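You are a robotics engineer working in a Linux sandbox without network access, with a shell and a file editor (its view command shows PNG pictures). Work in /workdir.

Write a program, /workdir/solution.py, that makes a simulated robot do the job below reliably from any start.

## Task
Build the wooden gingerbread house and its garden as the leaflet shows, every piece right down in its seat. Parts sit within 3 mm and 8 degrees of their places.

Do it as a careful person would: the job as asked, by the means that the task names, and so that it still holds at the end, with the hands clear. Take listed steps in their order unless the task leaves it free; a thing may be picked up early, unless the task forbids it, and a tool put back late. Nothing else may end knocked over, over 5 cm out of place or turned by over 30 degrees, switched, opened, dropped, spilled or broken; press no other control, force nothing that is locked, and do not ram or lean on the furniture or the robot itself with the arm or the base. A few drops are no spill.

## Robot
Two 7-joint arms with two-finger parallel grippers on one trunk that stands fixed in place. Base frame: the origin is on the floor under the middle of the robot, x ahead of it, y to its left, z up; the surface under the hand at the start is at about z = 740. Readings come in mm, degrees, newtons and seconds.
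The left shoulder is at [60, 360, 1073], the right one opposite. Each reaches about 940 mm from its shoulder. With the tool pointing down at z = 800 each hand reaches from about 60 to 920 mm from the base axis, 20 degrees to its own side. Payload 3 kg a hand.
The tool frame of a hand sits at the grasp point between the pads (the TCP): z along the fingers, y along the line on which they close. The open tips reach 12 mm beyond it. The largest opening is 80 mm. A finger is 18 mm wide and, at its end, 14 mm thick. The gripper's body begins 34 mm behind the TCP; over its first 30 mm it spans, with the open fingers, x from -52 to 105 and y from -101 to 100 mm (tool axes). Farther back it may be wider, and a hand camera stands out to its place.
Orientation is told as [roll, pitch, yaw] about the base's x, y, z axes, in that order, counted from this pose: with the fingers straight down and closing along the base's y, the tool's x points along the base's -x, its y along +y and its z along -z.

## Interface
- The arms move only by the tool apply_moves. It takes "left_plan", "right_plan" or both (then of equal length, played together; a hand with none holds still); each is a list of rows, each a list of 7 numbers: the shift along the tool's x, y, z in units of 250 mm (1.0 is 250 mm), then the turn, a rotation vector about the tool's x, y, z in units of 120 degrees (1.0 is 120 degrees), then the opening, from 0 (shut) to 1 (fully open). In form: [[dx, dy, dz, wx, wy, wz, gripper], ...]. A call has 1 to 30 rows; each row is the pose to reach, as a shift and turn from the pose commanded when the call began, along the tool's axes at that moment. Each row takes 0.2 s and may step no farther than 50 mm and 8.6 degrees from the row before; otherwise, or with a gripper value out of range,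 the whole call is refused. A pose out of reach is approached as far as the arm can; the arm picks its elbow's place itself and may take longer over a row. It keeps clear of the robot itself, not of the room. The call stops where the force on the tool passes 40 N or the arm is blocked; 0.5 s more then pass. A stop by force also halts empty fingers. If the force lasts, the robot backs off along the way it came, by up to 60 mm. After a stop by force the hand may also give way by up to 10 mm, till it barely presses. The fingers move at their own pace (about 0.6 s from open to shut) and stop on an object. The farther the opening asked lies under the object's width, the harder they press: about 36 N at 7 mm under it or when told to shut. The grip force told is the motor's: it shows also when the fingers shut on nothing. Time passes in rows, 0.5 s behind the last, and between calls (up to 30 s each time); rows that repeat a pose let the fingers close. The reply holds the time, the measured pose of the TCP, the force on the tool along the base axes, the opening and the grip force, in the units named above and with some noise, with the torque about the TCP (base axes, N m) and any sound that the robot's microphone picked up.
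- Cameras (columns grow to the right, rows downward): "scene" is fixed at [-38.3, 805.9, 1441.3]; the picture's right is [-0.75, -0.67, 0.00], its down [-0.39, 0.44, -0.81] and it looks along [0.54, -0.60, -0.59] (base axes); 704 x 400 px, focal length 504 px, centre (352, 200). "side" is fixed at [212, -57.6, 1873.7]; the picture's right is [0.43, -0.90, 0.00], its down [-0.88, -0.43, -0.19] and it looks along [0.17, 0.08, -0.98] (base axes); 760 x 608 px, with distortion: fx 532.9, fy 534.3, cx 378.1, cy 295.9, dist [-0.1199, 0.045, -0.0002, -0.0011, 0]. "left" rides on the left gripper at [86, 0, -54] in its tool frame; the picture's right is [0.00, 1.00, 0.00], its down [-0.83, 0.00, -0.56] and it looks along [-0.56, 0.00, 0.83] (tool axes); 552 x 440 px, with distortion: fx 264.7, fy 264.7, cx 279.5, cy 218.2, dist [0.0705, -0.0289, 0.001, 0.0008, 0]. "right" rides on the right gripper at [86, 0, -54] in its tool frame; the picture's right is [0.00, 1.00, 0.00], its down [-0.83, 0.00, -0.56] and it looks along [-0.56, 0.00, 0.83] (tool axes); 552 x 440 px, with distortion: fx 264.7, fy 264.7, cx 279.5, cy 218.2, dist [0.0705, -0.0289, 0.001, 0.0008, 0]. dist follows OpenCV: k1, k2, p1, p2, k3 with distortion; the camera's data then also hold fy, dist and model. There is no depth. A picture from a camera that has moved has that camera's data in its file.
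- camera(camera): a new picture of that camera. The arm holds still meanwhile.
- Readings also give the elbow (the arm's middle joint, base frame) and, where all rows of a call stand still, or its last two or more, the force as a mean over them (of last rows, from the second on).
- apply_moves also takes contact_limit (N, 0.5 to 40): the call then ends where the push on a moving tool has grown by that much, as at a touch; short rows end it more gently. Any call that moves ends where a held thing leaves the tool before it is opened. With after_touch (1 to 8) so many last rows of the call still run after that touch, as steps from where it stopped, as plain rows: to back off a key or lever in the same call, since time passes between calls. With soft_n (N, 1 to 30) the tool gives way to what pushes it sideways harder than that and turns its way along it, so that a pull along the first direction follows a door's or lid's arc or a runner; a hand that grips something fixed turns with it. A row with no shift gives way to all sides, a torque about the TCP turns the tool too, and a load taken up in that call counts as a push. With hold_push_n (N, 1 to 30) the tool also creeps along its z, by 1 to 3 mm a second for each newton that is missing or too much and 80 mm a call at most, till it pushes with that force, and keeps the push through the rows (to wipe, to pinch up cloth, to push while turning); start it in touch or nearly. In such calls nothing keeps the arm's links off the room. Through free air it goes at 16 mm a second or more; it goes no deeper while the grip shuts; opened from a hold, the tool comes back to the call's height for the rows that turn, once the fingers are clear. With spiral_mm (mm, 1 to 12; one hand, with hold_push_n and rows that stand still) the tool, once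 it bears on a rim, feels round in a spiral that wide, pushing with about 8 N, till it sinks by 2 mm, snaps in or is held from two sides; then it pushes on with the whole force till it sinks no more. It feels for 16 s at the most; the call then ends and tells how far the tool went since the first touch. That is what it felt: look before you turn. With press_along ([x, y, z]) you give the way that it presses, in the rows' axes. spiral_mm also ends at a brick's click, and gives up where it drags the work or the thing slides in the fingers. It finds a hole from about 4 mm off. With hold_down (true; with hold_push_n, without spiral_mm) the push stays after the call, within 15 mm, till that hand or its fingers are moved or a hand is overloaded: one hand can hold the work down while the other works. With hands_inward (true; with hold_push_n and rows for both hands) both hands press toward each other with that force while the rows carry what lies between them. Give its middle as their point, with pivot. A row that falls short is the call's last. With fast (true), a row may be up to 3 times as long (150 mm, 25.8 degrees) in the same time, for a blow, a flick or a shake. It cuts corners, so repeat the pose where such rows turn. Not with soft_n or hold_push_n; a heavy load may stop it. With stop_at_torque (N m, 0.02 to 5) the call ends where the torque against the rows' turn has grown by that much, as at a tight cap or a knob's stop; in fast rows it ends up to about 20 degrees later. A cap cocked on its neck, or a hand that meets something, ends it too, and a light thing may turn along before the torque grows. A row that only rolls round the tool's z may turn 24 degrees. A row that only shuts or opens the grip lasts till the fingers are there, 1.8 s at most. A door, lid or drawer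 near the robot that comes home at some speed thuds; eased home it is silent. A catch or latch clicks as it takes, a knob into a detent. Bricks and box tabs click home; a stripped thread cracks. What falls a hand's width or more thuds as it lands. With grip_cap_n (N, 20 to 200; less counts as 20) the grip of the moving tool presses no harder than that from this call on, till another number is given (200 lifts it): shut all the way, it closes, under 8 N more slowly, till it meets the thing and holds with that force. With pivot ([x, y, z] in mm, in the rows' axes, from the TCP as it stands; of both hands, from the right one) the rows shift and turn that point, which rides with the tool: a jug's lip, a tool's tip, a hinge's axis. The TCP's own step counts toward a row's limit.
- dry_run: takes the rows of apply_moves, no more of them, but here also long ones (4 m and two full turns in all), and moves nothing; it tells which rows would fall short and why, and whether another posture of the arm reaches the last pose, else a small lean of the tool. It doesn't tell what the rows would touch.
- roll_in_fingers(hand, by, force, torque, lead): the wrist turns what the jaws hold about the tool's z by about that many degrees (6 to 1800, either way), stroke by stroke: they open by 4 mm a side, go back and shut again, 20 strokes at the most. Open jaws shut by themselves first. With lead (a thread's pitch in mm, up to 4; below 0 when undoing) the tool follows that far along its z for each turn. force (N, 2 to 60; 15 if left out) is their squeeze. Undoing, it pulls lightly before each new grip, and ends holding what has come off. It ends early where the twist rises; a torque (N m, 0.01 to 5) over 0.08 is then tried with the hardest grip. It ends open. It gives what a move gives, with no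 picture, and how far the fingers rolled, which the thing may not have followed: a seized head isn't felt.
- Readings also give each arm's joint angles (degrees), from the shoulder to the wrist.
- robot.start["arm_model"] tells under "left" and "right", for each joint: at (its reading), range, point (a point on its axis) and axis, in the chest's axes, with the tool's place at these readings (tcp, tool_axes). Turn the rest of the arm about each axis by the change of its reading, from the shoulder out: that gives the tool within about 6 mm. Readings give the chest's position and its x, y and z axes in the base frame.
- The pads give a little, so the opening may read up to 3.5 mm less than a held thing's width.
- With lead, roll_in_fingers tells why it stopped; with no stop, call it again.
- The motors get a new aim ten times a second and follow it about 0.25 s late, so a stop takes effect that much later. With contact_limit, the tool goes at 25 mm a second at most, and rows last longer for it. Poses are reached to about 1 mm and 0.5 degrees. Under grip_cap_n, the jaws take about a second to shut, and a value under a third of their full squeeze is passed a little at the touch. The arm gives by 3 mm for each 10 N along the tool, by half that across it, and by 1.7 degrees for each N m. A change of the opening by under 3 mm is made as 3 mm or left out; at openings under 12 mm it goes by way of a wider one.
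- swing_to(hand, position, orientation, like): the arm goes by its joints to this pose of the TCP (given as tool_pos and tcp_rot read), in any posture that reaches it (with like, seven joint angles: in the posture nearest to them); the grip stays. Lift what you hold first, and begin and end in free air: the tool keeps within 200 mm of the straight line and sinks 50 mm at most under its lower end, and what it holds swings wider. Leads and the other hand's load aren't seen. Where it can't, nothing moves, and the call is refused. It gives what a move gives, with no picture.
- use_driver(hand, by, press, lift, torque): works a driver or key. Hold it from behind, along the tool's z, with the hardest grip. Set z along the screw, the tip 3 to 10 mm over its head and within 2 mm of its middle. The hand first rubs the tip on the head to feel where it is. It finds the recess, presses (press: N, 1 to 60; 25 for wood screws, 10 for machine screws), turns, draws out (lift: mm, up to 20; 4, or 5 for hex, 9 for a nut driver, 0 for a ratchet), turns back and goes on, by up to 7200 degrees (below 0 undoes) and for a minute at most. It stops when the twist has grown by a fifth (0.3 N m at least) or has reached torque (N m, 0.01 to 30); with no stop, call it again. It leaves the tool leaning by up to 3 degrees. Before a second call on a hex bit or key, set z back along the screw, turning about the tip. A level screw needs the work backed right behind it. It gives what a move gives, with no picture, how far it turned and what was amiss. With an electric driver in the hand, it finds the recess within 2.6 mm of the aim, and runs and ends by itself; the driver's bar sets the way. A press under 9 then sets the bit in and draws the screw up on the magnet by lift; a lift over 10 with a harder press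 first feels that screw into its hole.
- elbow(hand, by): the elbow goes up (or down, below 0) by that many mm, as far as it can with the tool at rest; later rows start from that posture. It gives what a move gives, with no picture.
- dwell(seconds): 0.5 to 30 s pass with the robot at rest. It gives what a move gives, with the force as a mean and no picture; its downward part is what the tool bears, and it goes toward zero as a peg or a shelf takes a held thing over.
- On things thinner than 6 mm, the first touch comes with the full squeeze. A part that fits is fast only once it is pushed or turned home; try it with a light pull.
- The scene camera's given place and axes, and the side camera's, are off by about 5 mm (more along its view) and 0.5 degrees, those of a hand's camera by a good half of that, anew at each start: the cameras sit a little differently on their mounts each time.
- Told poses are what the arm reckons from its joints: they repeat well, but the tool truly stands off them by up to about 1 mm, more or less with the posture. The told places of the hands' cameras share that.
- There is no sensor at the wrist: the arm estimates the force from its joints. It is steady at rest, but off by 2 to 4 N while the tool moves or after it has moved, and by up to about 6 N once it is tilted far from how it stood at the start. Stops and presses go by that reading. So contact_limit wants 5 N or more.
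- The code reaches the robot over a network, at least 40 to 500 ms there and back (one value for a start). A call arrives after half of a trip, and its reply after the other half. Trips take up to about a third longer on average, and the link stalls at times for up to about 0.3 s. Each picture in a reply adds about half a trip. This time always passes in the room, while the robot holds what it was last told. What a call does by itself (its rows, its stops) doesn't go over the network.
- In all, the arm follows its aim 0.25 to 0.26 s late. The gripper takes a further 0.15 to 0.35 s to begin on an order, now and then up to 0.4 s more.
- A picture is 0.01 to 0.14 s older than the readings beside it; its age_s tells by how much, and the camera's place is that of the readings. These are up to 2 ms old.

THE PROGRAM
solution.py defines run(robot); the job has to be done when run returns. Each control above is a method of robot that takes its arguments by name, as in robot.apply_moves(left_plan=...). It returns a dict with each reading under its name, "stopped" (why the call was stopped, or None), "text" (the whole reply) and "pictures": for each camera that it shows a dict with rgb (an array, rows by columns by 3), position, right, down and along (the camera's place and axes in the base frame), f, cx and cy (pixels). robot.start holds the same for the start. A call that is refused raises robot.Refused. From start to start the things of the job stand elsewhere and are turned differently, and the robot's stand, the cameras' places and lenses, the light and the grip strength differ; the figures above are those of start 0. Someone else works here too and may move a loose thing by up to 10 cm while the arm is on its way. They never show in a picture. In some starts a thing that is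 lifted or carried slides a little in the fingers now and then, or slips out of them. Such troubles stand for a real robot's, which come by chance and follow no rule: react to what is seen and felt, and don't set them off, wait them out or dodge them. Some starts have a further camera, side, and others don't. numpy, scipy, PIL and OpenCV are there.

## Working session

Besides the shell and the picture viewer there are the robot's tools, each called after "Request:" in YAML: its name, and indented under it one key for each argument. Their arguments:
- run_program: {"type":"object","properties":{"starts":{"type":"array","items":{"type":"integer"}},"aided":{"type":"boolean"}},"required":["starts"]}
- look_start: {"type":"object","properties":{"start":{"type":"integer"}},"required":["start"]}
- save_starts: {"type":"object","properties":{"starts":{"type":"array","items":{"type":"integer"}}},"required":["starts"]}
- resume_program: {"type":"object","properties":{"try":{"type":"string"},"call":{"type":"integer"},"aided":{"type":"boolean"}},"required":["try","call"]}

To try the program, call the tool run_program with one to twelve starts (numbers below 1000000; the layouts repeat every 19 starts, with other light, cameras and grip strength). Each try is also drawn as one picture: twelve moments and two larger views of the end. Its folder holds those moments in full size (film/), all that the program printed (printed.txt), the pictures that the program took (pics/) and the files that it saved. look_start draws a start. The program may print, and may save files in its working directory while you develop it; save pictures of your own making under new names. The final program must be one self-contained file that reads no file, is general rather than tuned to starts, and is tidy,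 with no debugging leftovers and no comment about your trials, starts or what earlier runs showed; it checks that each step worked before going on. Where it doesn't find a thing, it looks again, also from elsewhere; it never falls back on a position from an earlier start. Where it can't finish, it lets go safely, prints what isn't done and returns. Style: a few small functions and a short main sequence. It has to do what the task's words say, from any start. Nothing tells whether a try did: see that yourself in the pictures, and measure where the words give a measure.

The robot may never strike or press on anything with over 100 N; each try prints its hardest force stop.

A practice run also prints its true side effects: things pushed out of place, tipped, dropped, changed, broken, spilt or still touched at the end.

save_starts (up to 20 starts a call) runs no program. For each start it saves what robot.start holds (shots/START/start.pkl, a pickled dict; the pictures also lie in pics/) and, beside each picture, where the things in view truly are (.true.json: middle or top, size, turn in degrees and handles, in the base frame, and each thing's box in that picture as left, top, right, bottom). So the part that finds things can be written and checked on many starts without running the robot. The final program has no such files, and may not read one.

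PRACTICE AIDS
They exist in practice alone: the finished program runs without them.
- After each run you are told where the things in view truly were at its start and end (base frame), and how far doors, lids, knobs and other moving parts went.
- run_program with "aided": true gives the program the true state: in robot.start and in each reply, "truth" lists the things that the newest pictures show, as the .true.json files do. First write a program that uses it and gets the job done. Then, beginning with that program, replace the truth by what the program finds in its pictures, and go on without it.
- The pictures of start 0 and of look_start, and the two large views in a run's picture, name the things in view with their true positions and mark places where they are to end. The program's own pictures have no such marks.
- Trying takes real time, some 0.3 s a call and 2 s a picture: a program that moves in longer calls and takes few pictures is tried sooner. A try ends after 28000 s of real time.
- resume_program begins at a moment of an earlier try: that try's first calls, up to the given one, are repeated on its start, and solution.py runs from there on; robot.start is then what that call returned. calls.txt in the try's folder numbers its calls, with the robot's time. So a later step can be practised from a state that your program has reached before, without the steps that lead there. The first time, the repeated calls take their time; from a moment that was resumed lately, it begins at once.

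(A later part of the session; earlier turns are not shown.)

View /tmp/m.png

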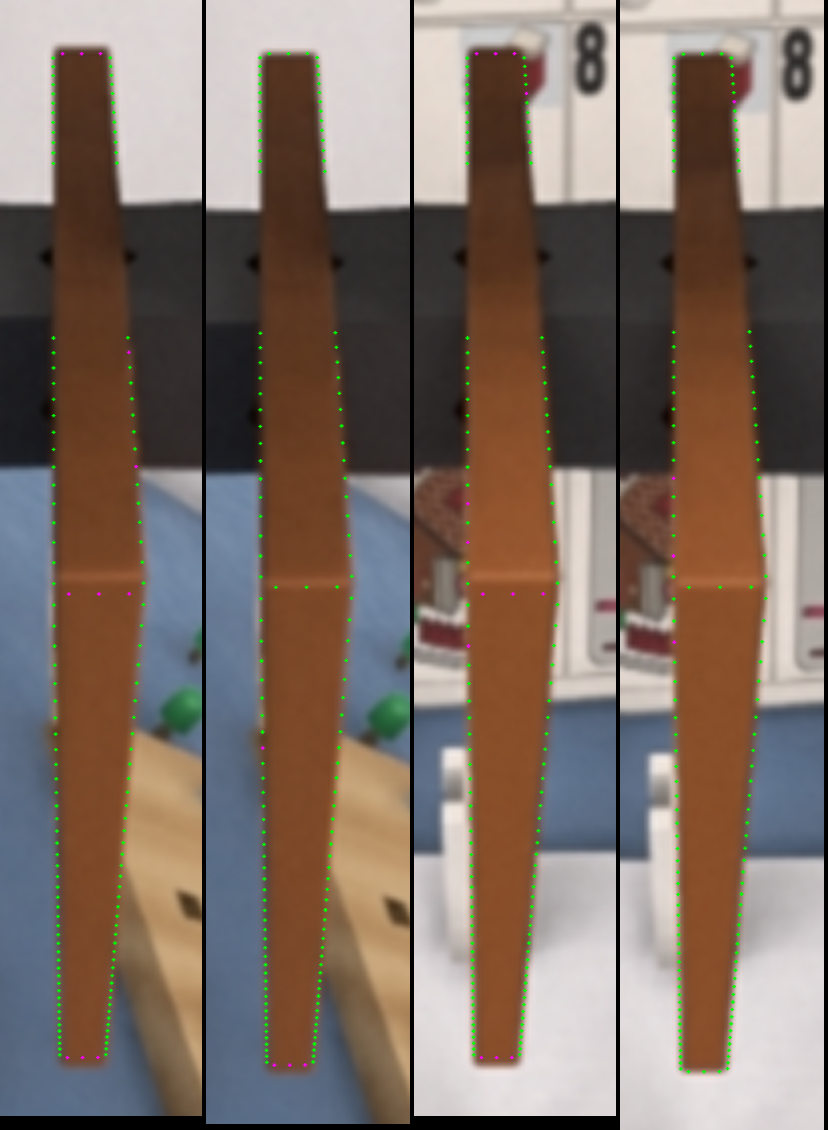

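```bash
cd /workdir/dev; wc -l p*.py d_debug.py; cat build.sh; cat p4_arm.py
```

```text
   219 p1_geo.py
   152 p2_models.py
   347 p3_vision.py
   163 p4_arm.py
   428 p5_plan.py
   373 p6_site.py
   377 p7_task.py
    87 d_debug.py
  2146 total
#!/bin/bash
# ./build.sh -> debug build; ./build.sh final -> tidy build
cd /workdir/dev
if [ "$1" = final ]; then cat p[1-9]_*.py | grep -v '#D$' > ../solution.py; else cat p[1-9]_*.py d_debug.py > ../solution.py; fi
if [ "$1" = resume ]; then echo "RESUME = '$(base64 -w0 ../runs/$2/state$(printf %04d $3).pkl)'" >> ../solution.py; fi
python -c "import ast;ast.parse(open('../solution.py').read())"; wc -l ../solution.py
# ---------------------------------------------------------------- the arms

class Chain:
    """The joints of an arm, for telling beforehand what it can reach."""

    def __init__(self, model, chest):
        self.at, self.limits = np.array(model['at']), np.array(model['range'])
        self.points, self.axes = apply(chest, np.array(model['point'])), unit(np.array(model['axis']) @ chest[:3, :3].T)
        self.tool = chest @ pose(model['tcp'], Rotation.from_matrix(np.transpose(model['tool_axes'])).as_matrix())
        back, inward = -self.axes[0, 2] * self.axes[4], self.axes[0, 2] * self.axes[5]
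        self.forearm = pose(self.points[5], Rotation.align_vectors([back, inward], [X, Z])[0].as_matrix())
        self.limits[3, 0] = 30          # beyond this the elbow turns over

    def forward(self, joints):
        """The tool's poses at many sets of joint angles, and their Jacobians."""
        frames, lines = np.tile(pose(), (len(joints), 1, 1)), []
        for point, axis, angles in zip(self.points, self.axes, (joints - self.at).T):
            lines.append((frames[:, :3, :3] @ point + frames[:, :3, 3], frames[:, :3, :3] @ axis))
            step = np.tile(pose(), (len(joints), 1, 1))
            step[:, :3, :3] = Rotation.from_rotvec(angles[:, None] * axis, degrees=True).as_matrix()
            step[:, :3, 3] = point - step[:, :3, :3] @ point
            frames = frames @ step
        frames = frames @ self.tool
        return frames, np.stack([np.c_[np.radians(np.cross(axis, frames[:, :3, 3] - point)), 4 * axis]
                                 for point, axis in lines], axis=2)

    def wrist(self, tool, joints):
        """The pose of the forearm's end with the tool at this pose."""
        for k in (6, 5):
            tool = tool @ inverse(self.tool) @ shift(*self.points[k]) @ turn(self.axes[k], self.at[k] - joints[k]) \
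                @ shift(*-self.points[k]) @ self.tool
        return tool @ inverse(self.tool) @ self.forearm

    def solve(self, targets):
        """Joint angles for many poses, and how many degrees each set keeps from the limits (below 0: out of reach)."""
        joints, margins = self._descend(targets, 0)
        tight = np.flatnonzero(margins < 10)
        if len(tight):
            others, room = self._descend(targets[tight], 55)
            better = room > margins[tight] + 3
            joints[tight[better]], margins[tight[better]] = others[better], room[better]
        return joints, margins

    def _descend(self, targets, swing):
        """Solves with the elbow up and swung out by about that angle."""
        bearing = np.degrees(np.arctan2(*(targets[:, :2, 3] - self.points[0, :2]).T[::-1]))
        yaw = np.degrees(np.arctan2(-targets[:, 0, 1], targets[:, 1, 1]))
        easy = np.tile([0.7 * swing, 25 + 0.3 * swing, -swing, 100, 0.4 * swing, 55, 0], (len(targets), 1))
        easy[:, 0] += self.axes[0, 2] * bearing
        easy[:, 6] = (-self.axes[0, 2] * (yaw - bearing) + 225) % 360 - 225
        joints = easy.copy()
        for pull in np.r_[np.full(18, 0.2), np.zeros(8)]:
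            frames, jacobians = self.forward(joints)
            turns = Rotation.from_matrix(targets[:, :3, :3] @ frames[:, :3, :3].transpose(0, 2, 1)).as_rotvec(degrees=True)
            errors = np.c_[targets[:, :3, 3] - frames[:, :3, 3], 4 * turns]
            roomy = np.clip(joints, self.limits[:, 0] + 25, self.limits[:, 1] - 25)
            drift = pull * ((easy - joints) * [0, 0, 0.6, 0, 0.2, 0, 0] + 3 * (roomy - joints))
            rest = errors - dot(jacobians, drift[:, None])
            gains = np.linalg.solve(jacobians @ jacobians.transpose(0, 2, 1) + 0.2 * np.eye(6), rest[..., None])
            joints = np.clip(joints + np.clip(drift + (gains * jacobians).sum(1), -12, 12), *self.limits.T)
        margins = np.minimum(joints - self.limits[:, 0], self.limits[:, 1] - joints).min(1)
        return joints, np.where(np.linalg.norm(errors, axis=1) < 1, margins, -1)


def interpolated(poses, step):
    """Poses along these, at most step mm and 7.5 degrees apart, without the first."""
    result = []
    for start, end in zip(poses, poses[1:]):
        six = twist(inverse(start) @ end)
        count = int(max(np.linalg.norm(six[:3]) / step, np.linalg.norm(six[3:]) / 7.5)) + 1
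        result += [start @ untwist(six * (k + 1) / count) for k in range(count)]
    return result


class Hand:
    """One arm with its gripper and its camera."""

    def __init__(self, robot, side):
        self.robot, self.side, self.sign = robot, side, 1 if side == 'left' else -1
        chest = pose(robot.start['chest position'], np.transpose(robot.start['chest axes']))
        self.chain = Chain(robot.start['arm_model'][side], chest)
        self.mount, self.tint, self.offset, self.bias = MOUNT, np.zeros(2), pose(), pose()
        self.opening, self.load, self.grip = OPEN, None, None
        self.hold = None                # the load's pose in the hand since it last moved there
        self.read(robot.start)

    def read(self, reply, step=None):
        """Takes in the readings after a call that was to make this step; tells whether it ran to its end.

        Rows count from the commanded pose, about which the readings scatter; so that pose is tracked by a running mean.
        """
        rotation = Rotation.from_euler('xyz', reply[self.side + '_tcp_rot'], degrees=True).as_matrix()
        self.reading = pose(reply[self.side + '_tool_pos'], rotation) @ DOWN
        self.width, self.joints = reply[self.side + '_width'], np.array(reply[self.side + '_joint angles'])
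        miss = twist(inverse(self.reading) @ self.commanded @ step) if step is not None else np.full(6, 9)
        self.stopped = reply['stopped'] or 'the arm leant on something' * ('leant on' in reply['text'])
        ended = not self.stopped and np.abs(miss).max() < 4
        doubt = self.gain + 0.08 + (np.linalg.norm(twist(step) * (1, 1, 1, 4, 4, 4)) / 150) ** 2 if ended else 1e6
        self.gain, self.commanded = doubt / (doubt + 1), self.reading @ untwist(miss / (doubt + 1))
        if self.load and (self.width < 2 or 'left the tool' in self.stopped):
            raise Slip(f'the {self.load.kind} slipped out of the fingers')
        return ended

    @property
    def frame(self):
        return self.offset @ self.reading @ self.bias

    @property
    def aim(self):
        return self.offset @ self.commanded @ self.bias

    @property
    def bodies(self):
        return [(shape, self.frame @ frame) for shape, frame in hand_bodies(self.width)]

    def look(self):
        view = View(self.robot.camera(camera=self.side)['pictures'][self.side], self)
        self.bias = inverse(self.offset @ self.reading) @ view.tool
        return view

    def plan(self, poses):
        rows = [np.zeros(6)]
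        for target in poses:
            row = twist(inverse(self.aim) @ target)
            row[3:] = min(row[3:], row[3:] - 360 * unit(row[3:]), key=lambda turns: np.linalg.norm(turns - rows[-1][3:]))
            rows.append(row)
        return {self.side + '_plan': [[*map(float, row / (250, 250, 250, 120, 120, 120)), self.opening / OPEN] for row in rows[1:]]}

    def reaches(self, poses):
        try:
            return 'fall short' not in self.robot.dry_run(**self.plan(poses))['text']
        except self.robot.Refused:
            return False

    def move(self, *poses, step=40, **options):
        """Goes through the poses; tells whether nothing stopped it."""
        poses = interpolated([self.aim, *poses], step)
        return all(self.read(self.robot.apply_moves(**self.plan(rows), **options), inverse(self.aim) @ rows[-1])
                   for rows in [poses[k:k + 22] for k in range(0, len(poses), 22)])

    def slide(self, vector, step, limit):
        """Shifts the hand, till the force on it grows by the limit; tells whether it went all the way."""
        return self.move(shift(*vector) @ self.aim, step=step, contact_limit=limit)

    def press(self, direction, **options):
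        """Presses steadily in this direction for a second, or for as long as a spiral search takes."""
        self.read(self.robot.apply_moves(**self.plan([self.aim] * 5), hold_push_n=10,
                                         press_along=(direction @ self.frame[:3, :3]).tolist(), **options))

    def set_opening(self, opening):
        self.opening = min(opening, OPEN)
        self.move(self.aim, self.aim)

    def relax(self):
        """Brings the arm back to its easy posture, with the hand where it is."""
        easy = self.chain.solve(self.frame[None])[0][0]
        if np.abs(self.joints - easy).max() > 25:
            angles = Rotation.from_matrix((self.reading @ DOWN)[:3, :3]).as_euler('xyz', degrees=True)
            with contextlib.suppress(self.robot.Refused):
                self.read(self.robot.swing_to(hand=self.side, position=self.reading[:3, 3].tolist(),
                                              orientation=angles.tolist(), like=easy.tolist()))
```

```bash
cd /workdir/dev; cat p7_task.py
```

```text
# ---------------------------------------------------------------- moving one part

def come_to(hand, tool, way_out, wide):
    """Brings the open fingers gently round a part; tells whether they got there."""
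    if not hand.move(backed(tool, 25, way_out), backed(tool, 14, way_out), step=6, contact_limit=12):
        return False
    for aside in (0, 0.7, -0.7, 1.4, -1.4) if wide else (0,):
        aim = tool @ shift(y=aside)
        if wide:
            hand.move(backed(aim, 9, way_out), step=4, contact_limit=10)
        if hand.move(backed(aim, 4, way_out), step=3 if wide else 6, contact_limit=10):
            hand.move(aim, step=2, contact_limit=10)
        if np.linalg.norm((hand.frame - aim)[:3, 3]) < 1.8:
            return True
        hand.move(backed(hand.aim, 6, way_out), step=4)
    return False


def take(site, hand, part, grip, way_out):
    """Looks at a part from two distances and grips it; tells False if it had moved, so that the plan no longer fits."""
    planned, views = part.frame, []
    for distance in (80, 36):
        hand.move(backed(part.frame @ grip.frame, distance, way_out), step=20)
        views.append(hand.look())
        site.locate(part, views[-1:])
        if np.abs(twist(inverse(planned) @ part.frame)).max() > 6:
            return False
    site.locate(part, views)
    tool = part.frame @ grip.frame
    if come_to(hand, tool, way_out, grip.width + SPARE > OPEN):
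        hand.set_opening(0)
        note('gripped', part.kind, hand.width, twist(inverse(tool) @ hand.frame))  #D
        if hand.width > 2.5 and abs(hand.width + 1 - grip.width) < 2.5 + 2 * grip.play:
            error = twist(inverse(hand.frame) @ tool) * (1, 0, 1, *((0, 1, 0) if grip.play < 1 else (1, 1, 1)))
            part.put(hand.frame @ untwist(error) @ inverse(grip.frame), hand)
            part.place, part.urgent, hand.load, hand.grip, hand.hold = None, False, part, grip, part.local
            return True
        hand.set_opening(grip.width + SPARE)
    site.failures.append(tool)
    hand.move(backed(hand.aim, 25, way_out), backed(hand.aim, 80, way_out), step=10)
    raise Trouble(f'the fingers missed the {part.kind}')


def pick(site, part, leg):
    """Grips the part and lifts it clear; tells whether it is held as planned."""
    hand, way_out, depth = leg.hand, leg.start.out, part.place.depth if part.place else 0
    part.put(part.frame @ leg.start.twin, part.carrier)
    hand.opening = min(leg.grip.width + SPARE, OPEN)
    site.travel(hand, backed(part.frame @ leg.grip.frame, 80, way_out), part.frame @ leg.grip.frame)
    if not take(site, hand, part, leg.grip, way_out):
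        return False
    if not hand.slide((depth + 6) * way_out, 4, 20):
        raise Trouble(f'the {part.kind} does not come loose')
    hand.move(shift(*(20 if depth else 45) * way_out) @ hand.aim, step=10)
    if leg.grip.play < ROUGH and leg.grip not in UPRIGHT_GRIPS[part.kind]:
        check_load(site, hand, hand.look())
    return as_planned(leg)


def as_planned(leg):
    error = twist(leg.hand.load.local @ leg.grip.frame)
    return np.linalg.norm(error[:3]) < 3 and np.linalg.norm(error[3:]) < 5 and leg.hand.grip.play == leg.grip.play


def check_load(site, hand, view, doubt=0.3):
    """Measures how the part lies in the fingers; the more it would have moved there, the better the picture has to match."""
    part, others, play, before = hand.load, site.solids(hand.load), hand.grip.play, view.tool @ hand.hold
    axes = pinch_poses((view.tool[:3, 3], view.tool[:3, 1]), -Z)[0]
    sure, least = (0.85, 0.6) if part.kind in RACK_SEATS else (0.7, 0.36)       # a plate seen edge-on matches easily

    def slid(depth, along, reaches=(2, 2, 1.5, 1.5)):
        guess = shift(*depth * axes[:3, 2]) @ before
        return fit(part.shape, guess, [view], [doubt, 0.15, along, play, max(play, 1.3 * doubt), play], axes, others, reaches)

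    def near(guess, spread, handicap, start=None):
        frame, share = fit(part.shape, guess, [view], spread, view.tool, others, (5, 4, 3, 2, 2, 1.5, 1.5), start)
        return frame, share - handicap

    still, share = best([slid(0, doubt), slid(0, doubt, (5, 4, 3, 2, 1.5, 1.5))])
    results = [(still, share + 0.08)]
    results += [result for result in (slid(depth, 2) for depth in (-4, -1.5, 1.5, 4, 7, 10, 13, 16, 19))
                if np.linalg.norm((result[0] - still)[:3, 3]) > 1.5]
    if best(results)[1] < sure:
        shifted, turned = [5, 0.15, 5, play, play, play], [5, 0.15, 5, 2 * play, 7, 3 * play]
        starts = view.tool @ jittered(hand.hold[None], inverse(hand.hold)[:3, 3], turned, 2000)
        for start in [best(results)[0], *climb(part.shape, starts, [Evidence(view)], [0.7] * 6, 12, 4)[:4]]:
            results += [near(before, shifted, 0.06, start), near(before, turned, 0.11, start)]
        results += [near(view.tool @ turn(Y, side * angle) @ hand.hold, [2, 0.15, 2, play, 4, play], 0.11)
                    for angle in range(8, 65, 8) for side in (-1, 1)]
    frame, share = best(results)
    note('load', part.kind, twist(inverse(view.tool) @ frame @ inverse(hand.hold)), share, 'still' if frame is still else 'MOVED', results[0][1], views=[view], show=[(part.shape, frame)], others=others)  #D
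    if share < least:
        hand.grip = dataclasses.replace(hand.grip, play=ROUGH)
        return
    part.put(frame, hand)
    if frame is not still or max(play, doubt) > 1:
        hand.hold = part.local


def hand_over(site, leg):
    """Holds the part out, and takes it with the other hand."""
    giver, part, (taker, grip) = leg.hand, leg.hand.load, leg.taker
    site.travel(giver, leg.place.frame @ leg.grip.frame)
    check_load(site, giver, giver.look())
    tool, held = part.frame @ grip.frame, giver.grip
    if not as_planned(leg) or not taker.reaches([*sampled(route(taker, Room(site.solids()), tool @ shift(z=-130))), tool]):
        return
    taker.opening = min(grip.width + SPARE, OPEN)
    site.go(taker, tool @ shift(z=-130))
    if take(site, taker, part, grip, -tool[:3, 2]):
        giver.load = None
        giver.set_opening(held.width + SPARE)
        giver.move(giver.aim @ shift(z=-40), step=6, contact_limit=15)
        giver.move(giver.aim @ shift(z=-60), step=20)
        check_load(site, taker, taker.look(), 1.5)


def sight(site, hand, place, views):
    """Adds a view of the held part and the place that it goes to, and measures both."""
    views.append(hand.look())
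    check_load(site, hand, views[-1])
    site.follow(place.carrier, views[-1:])
    site.focus(place, views[-2:])
    for bearer in bearers_of(site, place):
        site.refit(bearer, views[-2:], SEATED)


def insert(site, leg):
    """Lowers the held part into the place till it is right down; tells False if it has slid, so that the plan no longer fits."""
    hand, part, place, axis, views = leg.hand, leg.hand.load, leg.place, leg.place.way_out, []

    def aim(height):
        return shift(*height * axis) @ seat_pose(site, place) @ leg.end.twin @ inverse(part.local)

    def height():
        return (part.frame - seat_pose(site, place))[:3, 3] @ axis

    def descend():
        for level, step in ((place.depth + 3, 3), (place.depth - 6, 1.5), (4, 5), (-10, 1.5)):
            if level < height() - 2 and not hand.slide((level - height()) * axis, step, 9):
                break

    def lower(spiral):
        descend()
        note('pushed', part.kind, height() < 1.8, twist(inverse(seat_pose(site, place) @ leg.end.twin) @ part.frame))  #D
        for options in ({}, {'spiral_mm': spiral})[:2 if spiral else 1]:
            before = height()
            if before > 1.8 + SHORT * (place in site.stores):
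                hand.press(-axis, **options)
                note('felt', part.kind, twist(inverse(seat_pose(site, place) @ leg.end.twin) @ part.frame))  #D
                if 1.8 < height() < before - 2:
                    descend()
        if hand.grip.play > 1:
            check_load(site, hand, hand.look())
        return height() < 0.4 * place.depth and part.frame[:3, 2] @ place.frame[:3, 2] > np.cos(np.radians(5))

    site.travel(hand, aim(place.depth + 55), aim(0))
    sight(site, hand, place, views)
    for spiral in (0, 4, 4, 6):
        hand.move(aim(place.depth + 12), step=15)
        sight(site, hand, place, views)
        if not as_planned(leg):
            return False
        hand.move(aim(place.depth + 8), step=5)
        if OFFSET and spiral < 6: hand.move(aim(place.depth + 8) @ turn(Z, (a := RANDOM.uniform(0, 360))) @ shift(x=OFFSET) @ turn(Z, -a), step=5)  #D
        if lower(spiral):
            if spiral and bearers_of(site, place):
                hand.move(aim(height() + 0.5), step=1, contact_limit=9)
            return True
        hand.slide((place.depth + 4 - height()) * axis, 5, 25)
    site.failures += [aim(0)] * 2
    hand.move(aim(place.depth + 30), step=15)
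    raise Trouble(f'the {part.kind} does not go in')


def lay_down(site, leg):
    """Lowers the held part onto a free spot till it touches."""
    tool = leg.place.frame @ leg.end.twin @ inverse(leg.hand.load.local)
    site.travel(leg.hand, shift(z=40) @ tool, tool)
    if leg.hand.slide((0, 0, -34), 4, 10):
        leg.hand.slide((0, 0, -10), 1.5, 7)


def let_go(site, leg):
    """Opens the fingers, backs off and checks that the part has stayed in the place."""
    hand, part, place = leg.hand, leg.hand.load, leg.place
    doubtful = not is_down(part.kind, part.frame, seat_pose(site, place))
    hand.load, part.place = None, place if place.depth else None
    part.put(seat_pose(site, place) @ leg.end.twin, place.carrier)
    hand.set_opening(hand.grip.width + SPARE)
    tool = hand.aim
    hand.move(backed(tool, 15, place.way_out), step=5, contact_limit=15)
    hand.move(backed(tool, 25, place.way_out), backed(tool, 60, place.way_out), step=20)
    views = [hand.look()]
    if not place.depth:
        site.locate(part, views)
        return
    site.follow(place.carrier, views, part)
    share = site.refit(part, views, RAISED)
    if share < 0.68 or doubtful or not is_down(part.kind, part.frame, seat_pose(site, place)):
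        views += site.circle_views(hand, part.middle, 0.75)
        site.follow(place.carrier, views, part)
        share = site.refit(part, views, RAISED, seat_pose(site, place) @ leg.end.twin)
    note('left', part.kind, share, len(views), twist(inverse(seat_pose(site, place) @ leg.end.twin) @ part.frame))  #D
    if share < 0.4 or not is_down(part.kind, part.frame, seat_pose(site, place)):
        site.lose(part)
        raise Trouble(f'the {part.kind} did not stay in its place')


def carry_out(site, part, leg):
    """Takes a part along a leg, as far as things stay as they were planned."""
    note('LEG', part.kind, leg.hand.side, round(leg.cost, 1), leg.grip.width, leg.grip.play, twist(leg.grip.frame @ DOWN), 'goal' if leg.place in site.seats else 'hand' if leg.taker else 'hole' if leg.place.depth else 'spot')  #D
    if not leg.hand.load and not pick(site, part, leg):
        return
    if leg.taker:
        hand_over(site, leg)
    elif not leg.place.depth:
        lay_down(site, leg)
        let_go(site, leg)
    elif insert(site, leg):
        let_go(site, leg)


# ---------------------------------------------------------------- the job

def recover(site, trouble):
    """After trouble, lifts the hands and notes what they have lost."""
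    print(f'Trying again: {trouble}.')
    note('TROUBLE', trouble)  #D
    for hand in site.hands:
        if hand.load and (isinstance(trouble, Slip) or hand.width < 2):
            part, hand.load = hand.load, None
            site.lose(part)
        if hand.frame[2, 3] < 960:
            with contextlib.suppress(Slip):
                hand.slide((0, 0, 50), 10, 20)


def candidates(site, kind):
    """The parts to be moved next: the one in hand, else any that are in the way, else those of this kind."""
    parts = [t for t in site.things if t.kind in SEATS and t.place not in site.seats]
    held = [t for t in parts if t.carrier in site.hands]
    own = sorted((t for t in parts if t.kind == kind), key=lambda t: t.frame[2, 2] > 0.95)
    strays = [t for t in parts if t.urgent or not t.place and over(site.decks['board'], apply(t.frame, t.shape.cloud)).any()]
    later = [t for t in topmost(site) if own and ORDER.index(kind) < ORDER.index(t.kind) and ORDER.index(kind) < ORDER.index('roof')]
    return held or later or strays or own


def topmost(site):
    """The seated parts of the last step that has been done."""
    seated = [t for t in site.things if t.place in site.seats]
    return [t for t in seated if t.kind == max((t.kind for t in seated), key=ORDER.index)]


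def obstacles(site, part):
    """The parts that keep the hand from this one and can be taken away next; the house comes down in reverse order."""
    def freed_by(gone):
        return any(ways_to_pick(site, part, site.solids(part, *gone), rough) for rough in (False, True))

    others = sorted((t for t in site.around(part) if t.kind in SEATS), key=lambda t: np.linalg.norm(t.middle - part.middle))
    movable = [t for t in others if t.place not in site.seats and np.linalg.norm(t.middle - part.middle) < 200]
    if freed_by(movable):
        return sorted(movable[:4], key=lambda t: not freed_by([t]))
    part.urgent = freed_by(others)
    return [t for t in others if t in topmost(site) and part.urgent]


def next_leg(site, seat, parts):
    """The part to move, and how: toward the seat if possible, else to a better place, else something that is in its way."""
    holds = list(itertools.product(site.hands, UPRIGHT_GRIPS[seat.kind]))
    for deck in site.decks.values():
        deck.local = rested(deck.shape, deck.frame, TABLE_Z)
    for site.margin in MARGINS:
        if parts[0].kind == seat.kind and not ways_to_hold(site, seat, holds, site.solids(*parts)):
            continue
        for part in parts:
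            if part.kind == seat.kind and (leg := plan(site, part, seat)):
                return part, leg
        for part in parts:
            if part.place not in site.stores and (leg := plan_away(site, part, holes=part.kind != seat.kind)):
                return part, leg
        for part in obstacles(site, parts[0]) if site.margin < MARGINS[0] else ():
            if leg := plan_away(site, part):
                return part, leg
    if parts[0].carrier not in site.hands:
        site.lose(parts[0])
    raise Trouble(f'no grip brings the {parts[0].kind} any further')


def work_on(site, seat):
    """Does the next thing that brings a part into this seat."""
    dump_state(site)  #D
    if parts := candidates(site, seat.kind):
        carry_out(site, *next_leg(site, seat, parts))
    else:
        site.find(seat.kind, seat.middle)


def clear_ahead(site):
    """Stands the small parts in the tray which the hand could hardly get at once the house is up."""
    house = [(seat.shape, seat.frame) for seat in site.seats if seat.kind not in ('gumdrop', 'fence')]
    for part in [t for t in site.things if t.kind in ('chimney', 'gumdrop')]:
        staying = [(t.shape, t.frame) for t in site.around(part) if t.kind not in ('post', 'wall', 'gable', 'beam', 'roof', 'gumdrop')]
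        later, now = (min([way.cost for way in ways_to_pick(site, part, solids).values()], default=99)
                      for solids in (staying + house, staying))
        note('ahead', part.kind, part.middle, later, now)  #D
        for _ in range(4 * (later > now + 5)):
            try:
                if part in site.things and not part.place:
                    dump_state(site)  #D
                    stores = [store for store in spare_holes(site, part.kind) if store.carrier is site.decks['tray']]
                    carry_out(site, *next_leg(site, stores[0], [part]))
            except Trouble as trouble:
                recover(site, trouble)


def empty_seats(site):
    return [seat for seat in site.seats if not site.part_in(seat)]


def inspect(site):
    """Looks the house and the garden over from all sides."""
    board = site.decks['board']
    views = sum((site.circle_views(hand, board.middle + 50 * Z, 1.1) for hand in site.hands), [])
    site.verify(views)


def build(site):
    """Fills the seats in their order, and again any that is found empty later."""
    tries = collections.Counter()
    while site.lost or empty_seats(site):
        try:
            site.take_stock()
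            for seat in empty_seats(site)[:1]:
                tries[seat] += 1
                if tries[seat] > 16:
                    return
                work_on(site, seat)
            if not empty_seats(site):
                inspect(site)
        except Trouble as trouble:
            recover(site, trouble)
            if 'no grip' in str(trouble) and tries[seat] > 2: return  #D
            tries[None] += 1
            if tries[None] > 60:
                return


def finish(site):
    """Sets down what a hand still holds, and takes both hands away."""
    for hand in site.hands:
        with contextlib.suppress(Trouble):
            if hand.load and (leg := plan_away(site, hand.load)):
                carry_out(site, hand.load, leg)
        with contextlib.suppress(Trouble):
            if hand.load:
                hand.slide((0, 0, TABLE_Z - hand.frame[2, 3]), 5, 8)
                hand.load = None
                hand.set_opening(hand.width + SPARE)
                hand.slide((0, 0, 60), 10, 20)
        with contextlib.suppress(Trouble):
            site.park(hand)


def run(robot):
    site = Site(robot)
    try:
        if load_state(site): site.survey = site.take_stock; globals()['clear_ahead'] = lambda site: 0  #D
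        site.survey()
        site.take_stock()
        clear_ahead(site)
        build(site)
    except (Trouble, robot.Refused) as trouble:
        print(f'Stopped: {trouble}.')
    missing = [seat.kind for seat in empty_seats(site)] if site.seats else ['everything']
    print(f'Not done. Still to be seated: {", ".join(missing)}.' if missing else 'The house and its garden are built.')
    finish(site)
```

```bash
cd /workdir/dev; cat p1_geo.py p2_models.py
```

```text
"""Builds the wooden gingerbread house and its garden in the leaflet's order.

Lengths are in mm and angles in degrees; poses are 4 x 4 matrices in the base frame unless named otherwise.
"""
import collections
import contextlib
import copy
import dataclasses
import functools
import itertools

import cv2
import numpy as np
from scipy.ndimage import maximum_filter1d
from scipy.spatial import ConvexHull
from scipy.spatial.transform import Rotation

X, Y, Z = np.eye(3)
RANDOM = np.random.default_rng(0)


class Trouble(Exception):
    """A step did not work out."""


class Slip(Trouble):
    """A held part is no longer in the fingers."""


# ---------------------------------------------------------------- poses and solids

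def pose(position=(0, 0, 0), rotation=None):
    result = np.eye(4)
    result[:3, 3] = position
    if rotation is not None:
        result[:3, :3] = rotation
    return result


def shift(x=0.0, y=0.0, z=0.0):
    return pose((x, y, z))


def turn(axis, degrees):
    return pose(rotation=cv2.Rodrigues(np.radians(degrees) * np.asarray(axis, float))[0])


def inverse(frame):
    return pose(-frame[:3, :3].T @ frame[:3, 3], frame[:3, :3].T)


def apply(frame, points):
    return points @ frame[:3, :3].T + frame[:3, 3]


def twist(frame):
    """The shift and the rotation vector of a pose."""
    return np.r_[frame[:3, 3], Rotation.from_matrix(frame[:3, :3]).as_rotvec(degrees=True)]


def untwist(six):
    return shift(*six[:3]) @ turn(six[3:], 1)


def unit(vectors):
    return vectors / (np.linalg.norm(vectors, axis=-1, keepdims=True) + 1e-12)


def dot(a, b):
    return np.einsum('...i,...i->...', a, b)


def box(xs, ys, zs):
    return np.array(list(itertools.product(*[(-s, s) if np.isscalar(s) else s for s in (xs, ys, zs)])), float)


def slab(outline, half=3.0):
    """A plate with this outline in x and z."""
    return np.array([(x, y, z) for x, z in outline for y in (-half, half)], float)


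def circle(x, y, radius, corners=24):
    angles = np.arange(corners) * 2 * np.pi / corners
    return np.c_[x + radius * np.cos(angles), y + radius * np.sin(angles)]


def rectangle(x, y, half_x, half_y):
    return np.array([(-1, -1), (1, -1), (1, 1), (-1, 1)]) * (half_x, half_y) + (x, y)


def lathe(profile):
    return np.array([(*point, z) for radius, z in profile for point in circle(0, 0, radius)])


def dome(radius, foot, top):
    return lathe([(radius, foot)] + [(radius * np.cos(a), top - radius + radius * np.sin(a))
                                     for a in np.radians([0, 18, 36, 54, 72, 86])])


def peg(half_x, half_y, length, chamfer=1.0):
    return np.r_[box(half_x, half_y, (chamfer - length, 0)), box(half_x - chamfer, half_y - chamfer, (-length, 0))]


class Solids:
    """A union of convex bodies, each given by its corners."""

    def __init__(self, bodies):
        self.hulls = [ConvexHull(corners) for corners in bodies]
        planes = [np.unique(hull.equations.round(5) + 0.0, axis=0) for hull in self.hulls]
        self.planes = np.concatenate(planes)
        self.first = np.cumsum([0] + [len(p) for p in planes[:-1]])
        self.corners = np.concatenate([hull.points[hull.vertices] for hull in self.hulls])
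        self.middle = (self.corners.min(0) + self.corners.max(0)) / 2
        self.radius = np.linalg.norm(self.corners - self.middle, axis=1).max()

    def distances(self, points):
        """Each point's distance from each body, below zero inside."""
        return np.maximum.reduceat(points @ self.planes[:, :3].T + self.planes[:, 3], self.first, axis=1)

    def entry(self, eye, points, margin=-0.15):
        """After what share of the way from the eye to each point these bodies, grown by the margin, are met; else 1."""
        rays = points - eye
        share = np.clip(dot(self.middle - eye, rays) / dot(rays, rays), 0, 1)
        near = np.linalg.norm(eye + rays * share[:, None] - self.middle, axis=1) < self.radius + 3
        rate = rays[near] @ self.planes[:, :3].T + 1e-9
        cross = -(self.planes[:, :3] @ eye + self.planes[:, 3] - margin) / rate
        enter = np.maximum.reduceat(np.where(rate < 0, cross, 0), self.first, axis=1)
        leave = np.minimum.reduceat(np.where(rate > 0, cross, 1), self.first, axis=1)
        result = np.ones(len(points))
        result[near] = np.where(enter < leave, enter, 1).min(1, initial=1)
        return result


class Shape(Solids):
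    """Coloured bodies and the marks on them, with points spread over their faces and edges.

    A mark is (frame, outline, sign): an anticlockwise outline in that frame's x-y plane, with
    sign 1 where its inside is the lighter and -1 where it is the darker.
    """

    def __init__(self, bodies, marks=(), step=2.0):
        super().__init__([corners for _, corners in bodies])
        self.step = step
        faces = [self._face_points(k, colour) for k, (colour, _) in enumerate(bodies)]
        self.points, self.normals, self.colours = map(np.concatenate, zip(*faces))
        edges = [self._edge_points(k) for k in range(len(bodies))] + [self._mark_points(*mark) for mark in marks]
        self.edges, self.tangents, self.left, self.right, self.signs = map(np.concatenate, zip(*edges))
        self.steps, self.colour = np.full(len(self.edges), step), np.bincount(self.colours).argmax()
        self.cloud = np.r_[self.corners, self.edges[self.signs == 0], self.points]
        self.cloud = self.cloud[np.unique(np.round(self.cloud / 3), axis=0, return_index=True)[1]]

    def resting(self, down):
        """The pose in which the shape rests on the plane z = 0 with about this side down."""
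        centre = np.average([hull.points.mean(0) for hull in self.hulls], 0, [hull.volume for hull in self.hulls])
        planes = ConvexHull(self.corners).equations
        depths = -(planes[:, :3] @ centre + planes[:, 3])
        face = np.argmax(planes[:, :3] @ down / depths)
        rotation = Rotation.align_vectors([-Z], [planes[face, :3]])[0].as_matrix()
        return pose(depths[face] * Z - rotation @ centre, rotation)

    def marks_near(self, point, radius):
        """This shape with no edges but those of the marks round that point."""
        result, keep = copy.copy(self), (self.signs != 0) & (np.linalg.norm(self.edges - point, axis=1) < radius)
        for name in ('edges', 'tangents', 'left', 'right', 'signs', 'steps'):
            setattr(result, name, getattr(self, name)[keep])
        return result

    def _others(self, k, points):
        return np.delete(self.distances(points), k, axis=1).min(1, initial=9)

    def _face_points(self, k, colour):
        hull = self.hulls[k]
        triangles = hull.points[hull.simplices]
        areas = np.linalg.norm(np.cross(triangles[:, 1] - triangles[:, 0], triangles[:, 2] - triangles[:, 0]), axis=1)
        faces = RANDOM.choice(len(areas), int(hull.area / (2 * self.step) ** 2) + 1, p=areas / areas.sum())
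        points = np.einsum('nk,nki->ni', RANDOM.dirichlet([1, 1, 1], len(faces)), triangles[faces])
        normals = hull.equations[faces, :3]
        keep = self._others(k, points + 0.1 * normals) > 0
        return points[keep], normals[keep], np.full(keep.sum(), colour)

    def _along(self, a, b):
        count = max(1, round(np.linalg.norm(b - a) / self.step))
        return [(a + (b - a) * (i + 0.5) / count, unit(b - a)) for i in range(count)]

    def _edge_points(self, k):
        hull, rows = self.hulls[k], []
        for face, (corners, neighbours) in enumerate(zip(hull.simplices, hull.neighbors)):
            for opposite, other in enumerate(neighbours):
                left, right = hull.equations[[face, other], :3]
                if other > face and left @ right < 0.9999:
                    rows += [(*sample, left, right) for sample in self._along(*hull.points[np.delete(corners, opposite)])]
        points, tangents, left, right = map(np.array, zip(*rows))
        keep = self._others(k, points) > -0.05
        for face, other in ((left, right), (right, left)):
            beyond = points + 0.3 * unit(other - face * dot(face, other)[:, None])
            keep &= (self._others(k, beyond - 0.1 * face) > 0) | (self._others(k, beyond + 0.1 * face) < 0)
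        return points[keep], tangents[keep], left[keep], right[keep], np.zeros(keep.sum())

    def _mark_points(self, frame, outline, sign):
        corners = apply(frame, np.c_[outline, np.zeros(len(outline))])
        rows = [sample for a, b in zip(corners, np.roll(corners, -1, 0)) for sample in self._along(a, b)]
        points, tangents = map(np.array, zip(*rows))
        normals = np.tile(frame[:3, 2], (len(points), 1))
        return points, tangents, normals, normals, np.full(len(points), float(sign))


class Assembly(Shape):
    """Shapes that move as one, each given with its pose in the whole."""

    def __init__(self, members):
        Solids.__init__(self, [apply(frame, hull.points) for shape, frame in members for hull in shape.hulls])
        self.colour = members[0][0].colour
        for names, carry in ((('points', 'edges', 'cloud'), apply),
                             (('normals', 'tangents', 'left', 'right'), lambda frame, rows: rows @ frame[:3, :3].T),
                             (('colours', 'signs', 'steps'), lambda frame, rows: rows)):
            for name in names:
                setattr(self, name, np.concatenate([carry(frame, getattr(shape, name)) for shape, frame in members]))


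# ---------------------------------------------------------------- the kit

TABLE_Z = 740.0
DECK = 18.0                     # thickness of the base board, the tray and the rack
SLOPE = 35.0                    # of the roof
WHITE, WOOD, BROWN, ICED, RED, PINK, GREEN, BLACK = range(8)
CHROMAS = np.array([(0.2, -0.21, 0.1), (0.36, -0.46, 0.1), (0.6, -0.62, 0.16), (0.44, -0.32, 0.17),
                    (1.1, -0.27, 0.32), (0.7, 0.0, 0.3), (-0.55, -0.55, 0.32)])    # log r/g, log b/g against the table; spread
HALF_TURNS = [turn(Z, a) for a in (0, 180)]
QUARTER_TURNS = [turn(Z, a) for a in (0, 90, 180, 270)]
FACES = [turn(Z, a) @ shift(y=-3) @ turn(X, 90) for a in (0, 180)]


def mirrored(corners):
    return [corners, corners * (-1, 1, 1)]


def post_shape():
    column = np.r_[box((3.4, 10), (3.4, 10), (0, 68.5)), box((4.9, 10), (4.9, 10), (0, 70))]
    return Shape([(WHITE, box(5, 5, (0, 70))), (WHITE, peg(6, 6, 12))]
                 + [(WHITE, apply(quarter, column)) for quarter in QUARTER_TURNS])


def wall_shape():
    plate = slab([(-37.5, 0), (37.5, 0), (39.5, 2), (39.5, 86), (-39.5, 86), (-39.5, 2)])
    dots = [circle(x, z, 2.4, 8) for x in np.arange(-4, 5) * 7.0 for z in (7.5, 77)]
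    return Shape([(BROWN, plate)], [(face, mark, 1) for face in FACES for mark in dots + [rectangle(0, 45, 19.8, 17.4)]])


def gable_shape():
    bodies = [slab([(-47.5, 0), (47.5, 0), (49.5, 2), (49.5, 72), (-49.5, 72), (-49.5, 2)]), box(7.4, 3, (72, 119.3))]
    bodies += mirrored(slab([(7.4, 72), (86.6, 72), (7.4, 127.5)]))
    bodies += mirrored(slab([(77.6, 72), (90, 72), (90, 81.2), (83.1, 86), (77.6, 78.3)]))
    dots = [circle(side * (14.1 + 7.05 * k), 117.5 - 4.93 * k, 2.4, 8) for k in range(9) for side in (-1, 1)]
    dots += [circle(0, 84.5, 12.2), circle(-30, 30, 4, 12), circle(30, 30, 4, 12)]
    return Shape([(BROWN, body) for body in bodies], [(face, mark, 1) for face in FACES for mark in dots])


def beam_shape():
    keel = np.r_[box(7, 41.5, (-3, 0)), box(7, 39.5, (-6, 0))]
    return Shape([(WHITE, box(7, 60, (0, 20))), (WHITE, keel)], [(shift(z=20), rectangle(0, 0, 3.85, 3.85), -1)])


def roof_shape():
    keel = np.r_[box(30, 41.5, (-3, 0)), box(30, 39.5, (-6, 0))]
    rings = [(shift(z=6), circle(x, y, radius, 16), sign) for x in np.arange(-31.5, 32, 21) for y in range(-50, 51, 20)
             for radius, sign in ((9.5, 1), (8.1, -1))]
    return Shape([(ICED, box(42, 60, (0, 6))), (ICED, keel), (RED, dome(9, 6, 26))], rings, 2.5)


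def chimney_shape():
    cap = np.array([(*point, z) for x, y in rectangle(0, 0, 10, 10) for radius, z in ((1.2, 28), (2, 29.2), (2, 33.8), (1.2, 35))
                    for point in circle(x, y, radius, 8)])
    return Shape([(RED, box(10, 10, (0.5, 28.5))), (WHITE, cap), (WHITE, peg(3.5, 3.5, 11.5) + 0.5 * Z)], step=1.5)


def lollipop_shape():
    disc = apply(shift(z=63) @ turn(X, 90), lathe([(17, -5), (17, 5)]))
    return Shape([(PINK, disc), (WHITE, box(3.5, 3.5, (0, 47))), (WHITE, peg(3.5, 3.5, 12))], step=1.5)


def gumdrop_shape():
    body = lathe([(9, 0.45), (9, 11.8), (8.2, 14.6), (7, 17), (4.7, 18.9), (2.2, 20.2)])
    return Shape([(GREEN, body), (WOOD, lathe([(2.6, -12), (4.05, -11.55), (4.05, 0.45)]))], step=1.5)


def fence_shape():
    pickets = [slab([(x - 5.5, 16), (x + 5.5, 16), (x + 5.5, 28), (x, 34), (x - 5.5, 28)]) for x in (-22.5, -7.5, 7.5, 22.5)]
    return Shape([(RED, body) for body in [box(28, 3, (0, 16)), peg(20, 3, 12)] + pickets], step=1.5)


def deck_shape(colour, outline, holes):
    plate = np.array([(*point, z) for point in outline for z in (-DECK, 0)])
    return Shape([(colour, plate)], [(pose(), hole, -1) for hole in holes], 3.0)


HOLES = {'post': rectangle(0, 0, 6.35, 6.35), 'lollipop': rectangle(0, 0, 3.85, 3.85),
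         'chimney': rectangle(0, 0, 3.85, 3.85), 'gumdrop': circle(0, 0, 4.35, 12), 'fence': rectangle(0, 0, 20.35, 3.35),
         'wall': rectangle(0, 0, 39.85, 3.35), 'gable': rectangle(0, 0, 49.85, 3.35)}
ROOF_SEAT = shift(7.4, 0, 127.5) @ turn(Y, SLOPE) @ shift(x=43.2)
SEATS = {      # on the base board, in the leaflet's order; the garden lies toward -y
    'post': [shift(x, y) for y in (80, -10) for x in (-55, 55)],
    'wall': [shift(x, 35) @ turn(Z, 90) for x in (-55, 55)],
    'gable': [shift(0, y) for y in (80, -10)],
    'beam': [shift(0, 35, 119.3)],
    'roof': [shift(0, 35) @ half @ ROOF_SEAT for half in HALF_TURNS],
    'chimney': [shift(0, 35, 139.3)],
    'lollipop': [shift(x, -45) for x in (-106, 106)],
    'gumdrop': [shift(x, y) for y in (-47, -83) for x in (-27, 27)],
    'fence': [shift(x, -87) for x in (-88, 88)]}
ORDER = list(SEATS)
TRAY_SEATS = {'post': [shift(x, 35) for x in (-90, -30, 30, 90)], 'lollipop': [shift(x, 105) for x in (-50, 50)],
              'fence': [shift(x, -35) for x in (-75, 75)], 'chimney': [shift(0, -35)],
              'gumdrop': [shift(x, -105) for x in (-90, -30, 30, 90)]}
RACK_SEATS = {'wall': [shift(0, y, -13) for y in (-75, -25)], 'gable': [shift(0, y, -13) for y in (25, 75)]}


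def holes(seats, kinds):
    return [HOLES[kind] + seat[:2, 3] for kind in kinds for seat in seats[kind]]


def board_shape():
    outline = np.concatenate([circle(x, y, 12) for x, y in rectangle(0, 0, 118, 93)])
    return deck_shape(WHITE, outline, holes(SEATS, ('post', 'lollipop', 'gumdrop', 'fence')))


def leaflet_shape():
    return Shape([(WHITE, apply(turn(X, 60), box(210, (0, 297), (-1, 0)))), (WHITE, box(210, (4, 190), (0, 2)))], step=6.0)


SHAPES = {'post': post_shape(), 'wall': wall_shape(), 'gable': gable_shape(), 'beam': beam_shape(), 'roof': roof_shape(),
          'chimney': chimney_shape(), 'lollipop': lollipop_shape(), 'gumdrop': gumdrop_shape(), 'fence': fence_shape(),
          'board': board_shape(), 'leaflet': leaflet_shape(),
          'tray': deck_shape(WOOD, rectangle(0, 0, 120, 135), holes(TRAY_SEATS, TRAY_SEATS)),
          'rack': deck_shape(WOOD, rectangle(0, 0, 62.5, 100), holes(RACK_SEATS, RACK_SEATS))}
STOCK = {'board': [], 'tray': [(kind, seat) for kind in ('post', 'lollipop', 'fence') for seat in TRAY_SEATS[kind]],
         'rack': [(kind, seat) for kind in RACK_SEATS for seat in RACK_SEATS[kind]]}      # what each deck holds at first
FIXTURES = ('tray', 'rack', 'board', 'leaflet')
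SYMMETRIES = {**dict.fromkeys(SEATS, HALF_TURNS), 'post': QUARTER_TURNS, 'chimney': QUARTER_TURNS,
              'gumdrop': [turn(Z, a) for a in range(0, 360, 10)]}
DOWN_SIDES = {**dict.fromkeys(('wall', 'gable', 'lollipop', 'fence'), [Y]),
              **dict.fromkeys(('post', 'beam', 'chimney'), [-Z, X, Z]),
              'gumdrop': [-Z, X], 'roof': [-Z, Z + 0.5 * X, Z + 0.35 * Y]}
RESTS = {**{kind: np.array([SHAPES[kind].resting(side) for side in sides]) for kind, sides in DOWN_SIDES.items()},
         **dict.fromkeys(STOCK, shift(z=DECK)[None]), 'leaflet': pose()[None]}


# ---------------------------------------------------------------- the hand

OPEN = 80.0
DOWN = turn(Y, 180)             # the tool frame with the fingers straight down
MOUNT = shift(86, 0, -54) @ turn(Y, -34.2) @ turn(Z, 90)        # the hand's camera in the tool frame, as told
FINGER = Shape([(BLACK, box(9.3, (0, 14), (-7, 12))),
                (BLACK, np.r_[box(9.5, (8, 14), (-7, 0)), box(11, (12, 26), (-36, -22))])])
PALM = Shape([(BLACK, body) for body in (
    np.r_[box(22, 101, (-40, -34)), box(32, 104, (-112, -70))], box((-53, -28), 17, (-84, -43)), box(35, 92, (-152, -100)),
    slab([(73, -60), (92, -46), (110, -70), (90, -86)], 15), slab([(28, -86), (80, -68), (84, -78), (30, -99)], 7),
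    lathe([(46, -100), (46, -295)]))], step=4.0)
WRIST = Solids([lathe([(42, -50), (55, -35), (55, 45)])[::2],      # z runs along the wrist's hinge, x toward the elbow
                np.r_[lathe([(55, 40), (55, 105), (42, 132)])[::2], apply(turn(Y, 90), lathe([(57, 250)]))[::2]]])
PALM_FACE = Solids([box(22, 101, (-40, -34))])
PADS = Shape([(BLACK, apply(half, box(8.8, (39.8, 49), (-4.8, 9.9)))) for half in HALF_TURNS], step=1.0)       # when open


def finger_frames(width):
    return [half @ shift(y=width / 2) for half in HALF_TURNS]


def hand_bodies(width):
    return [(PALM, pose())] + [(FINGER, frame) for frame in finger_frames(width)]
```

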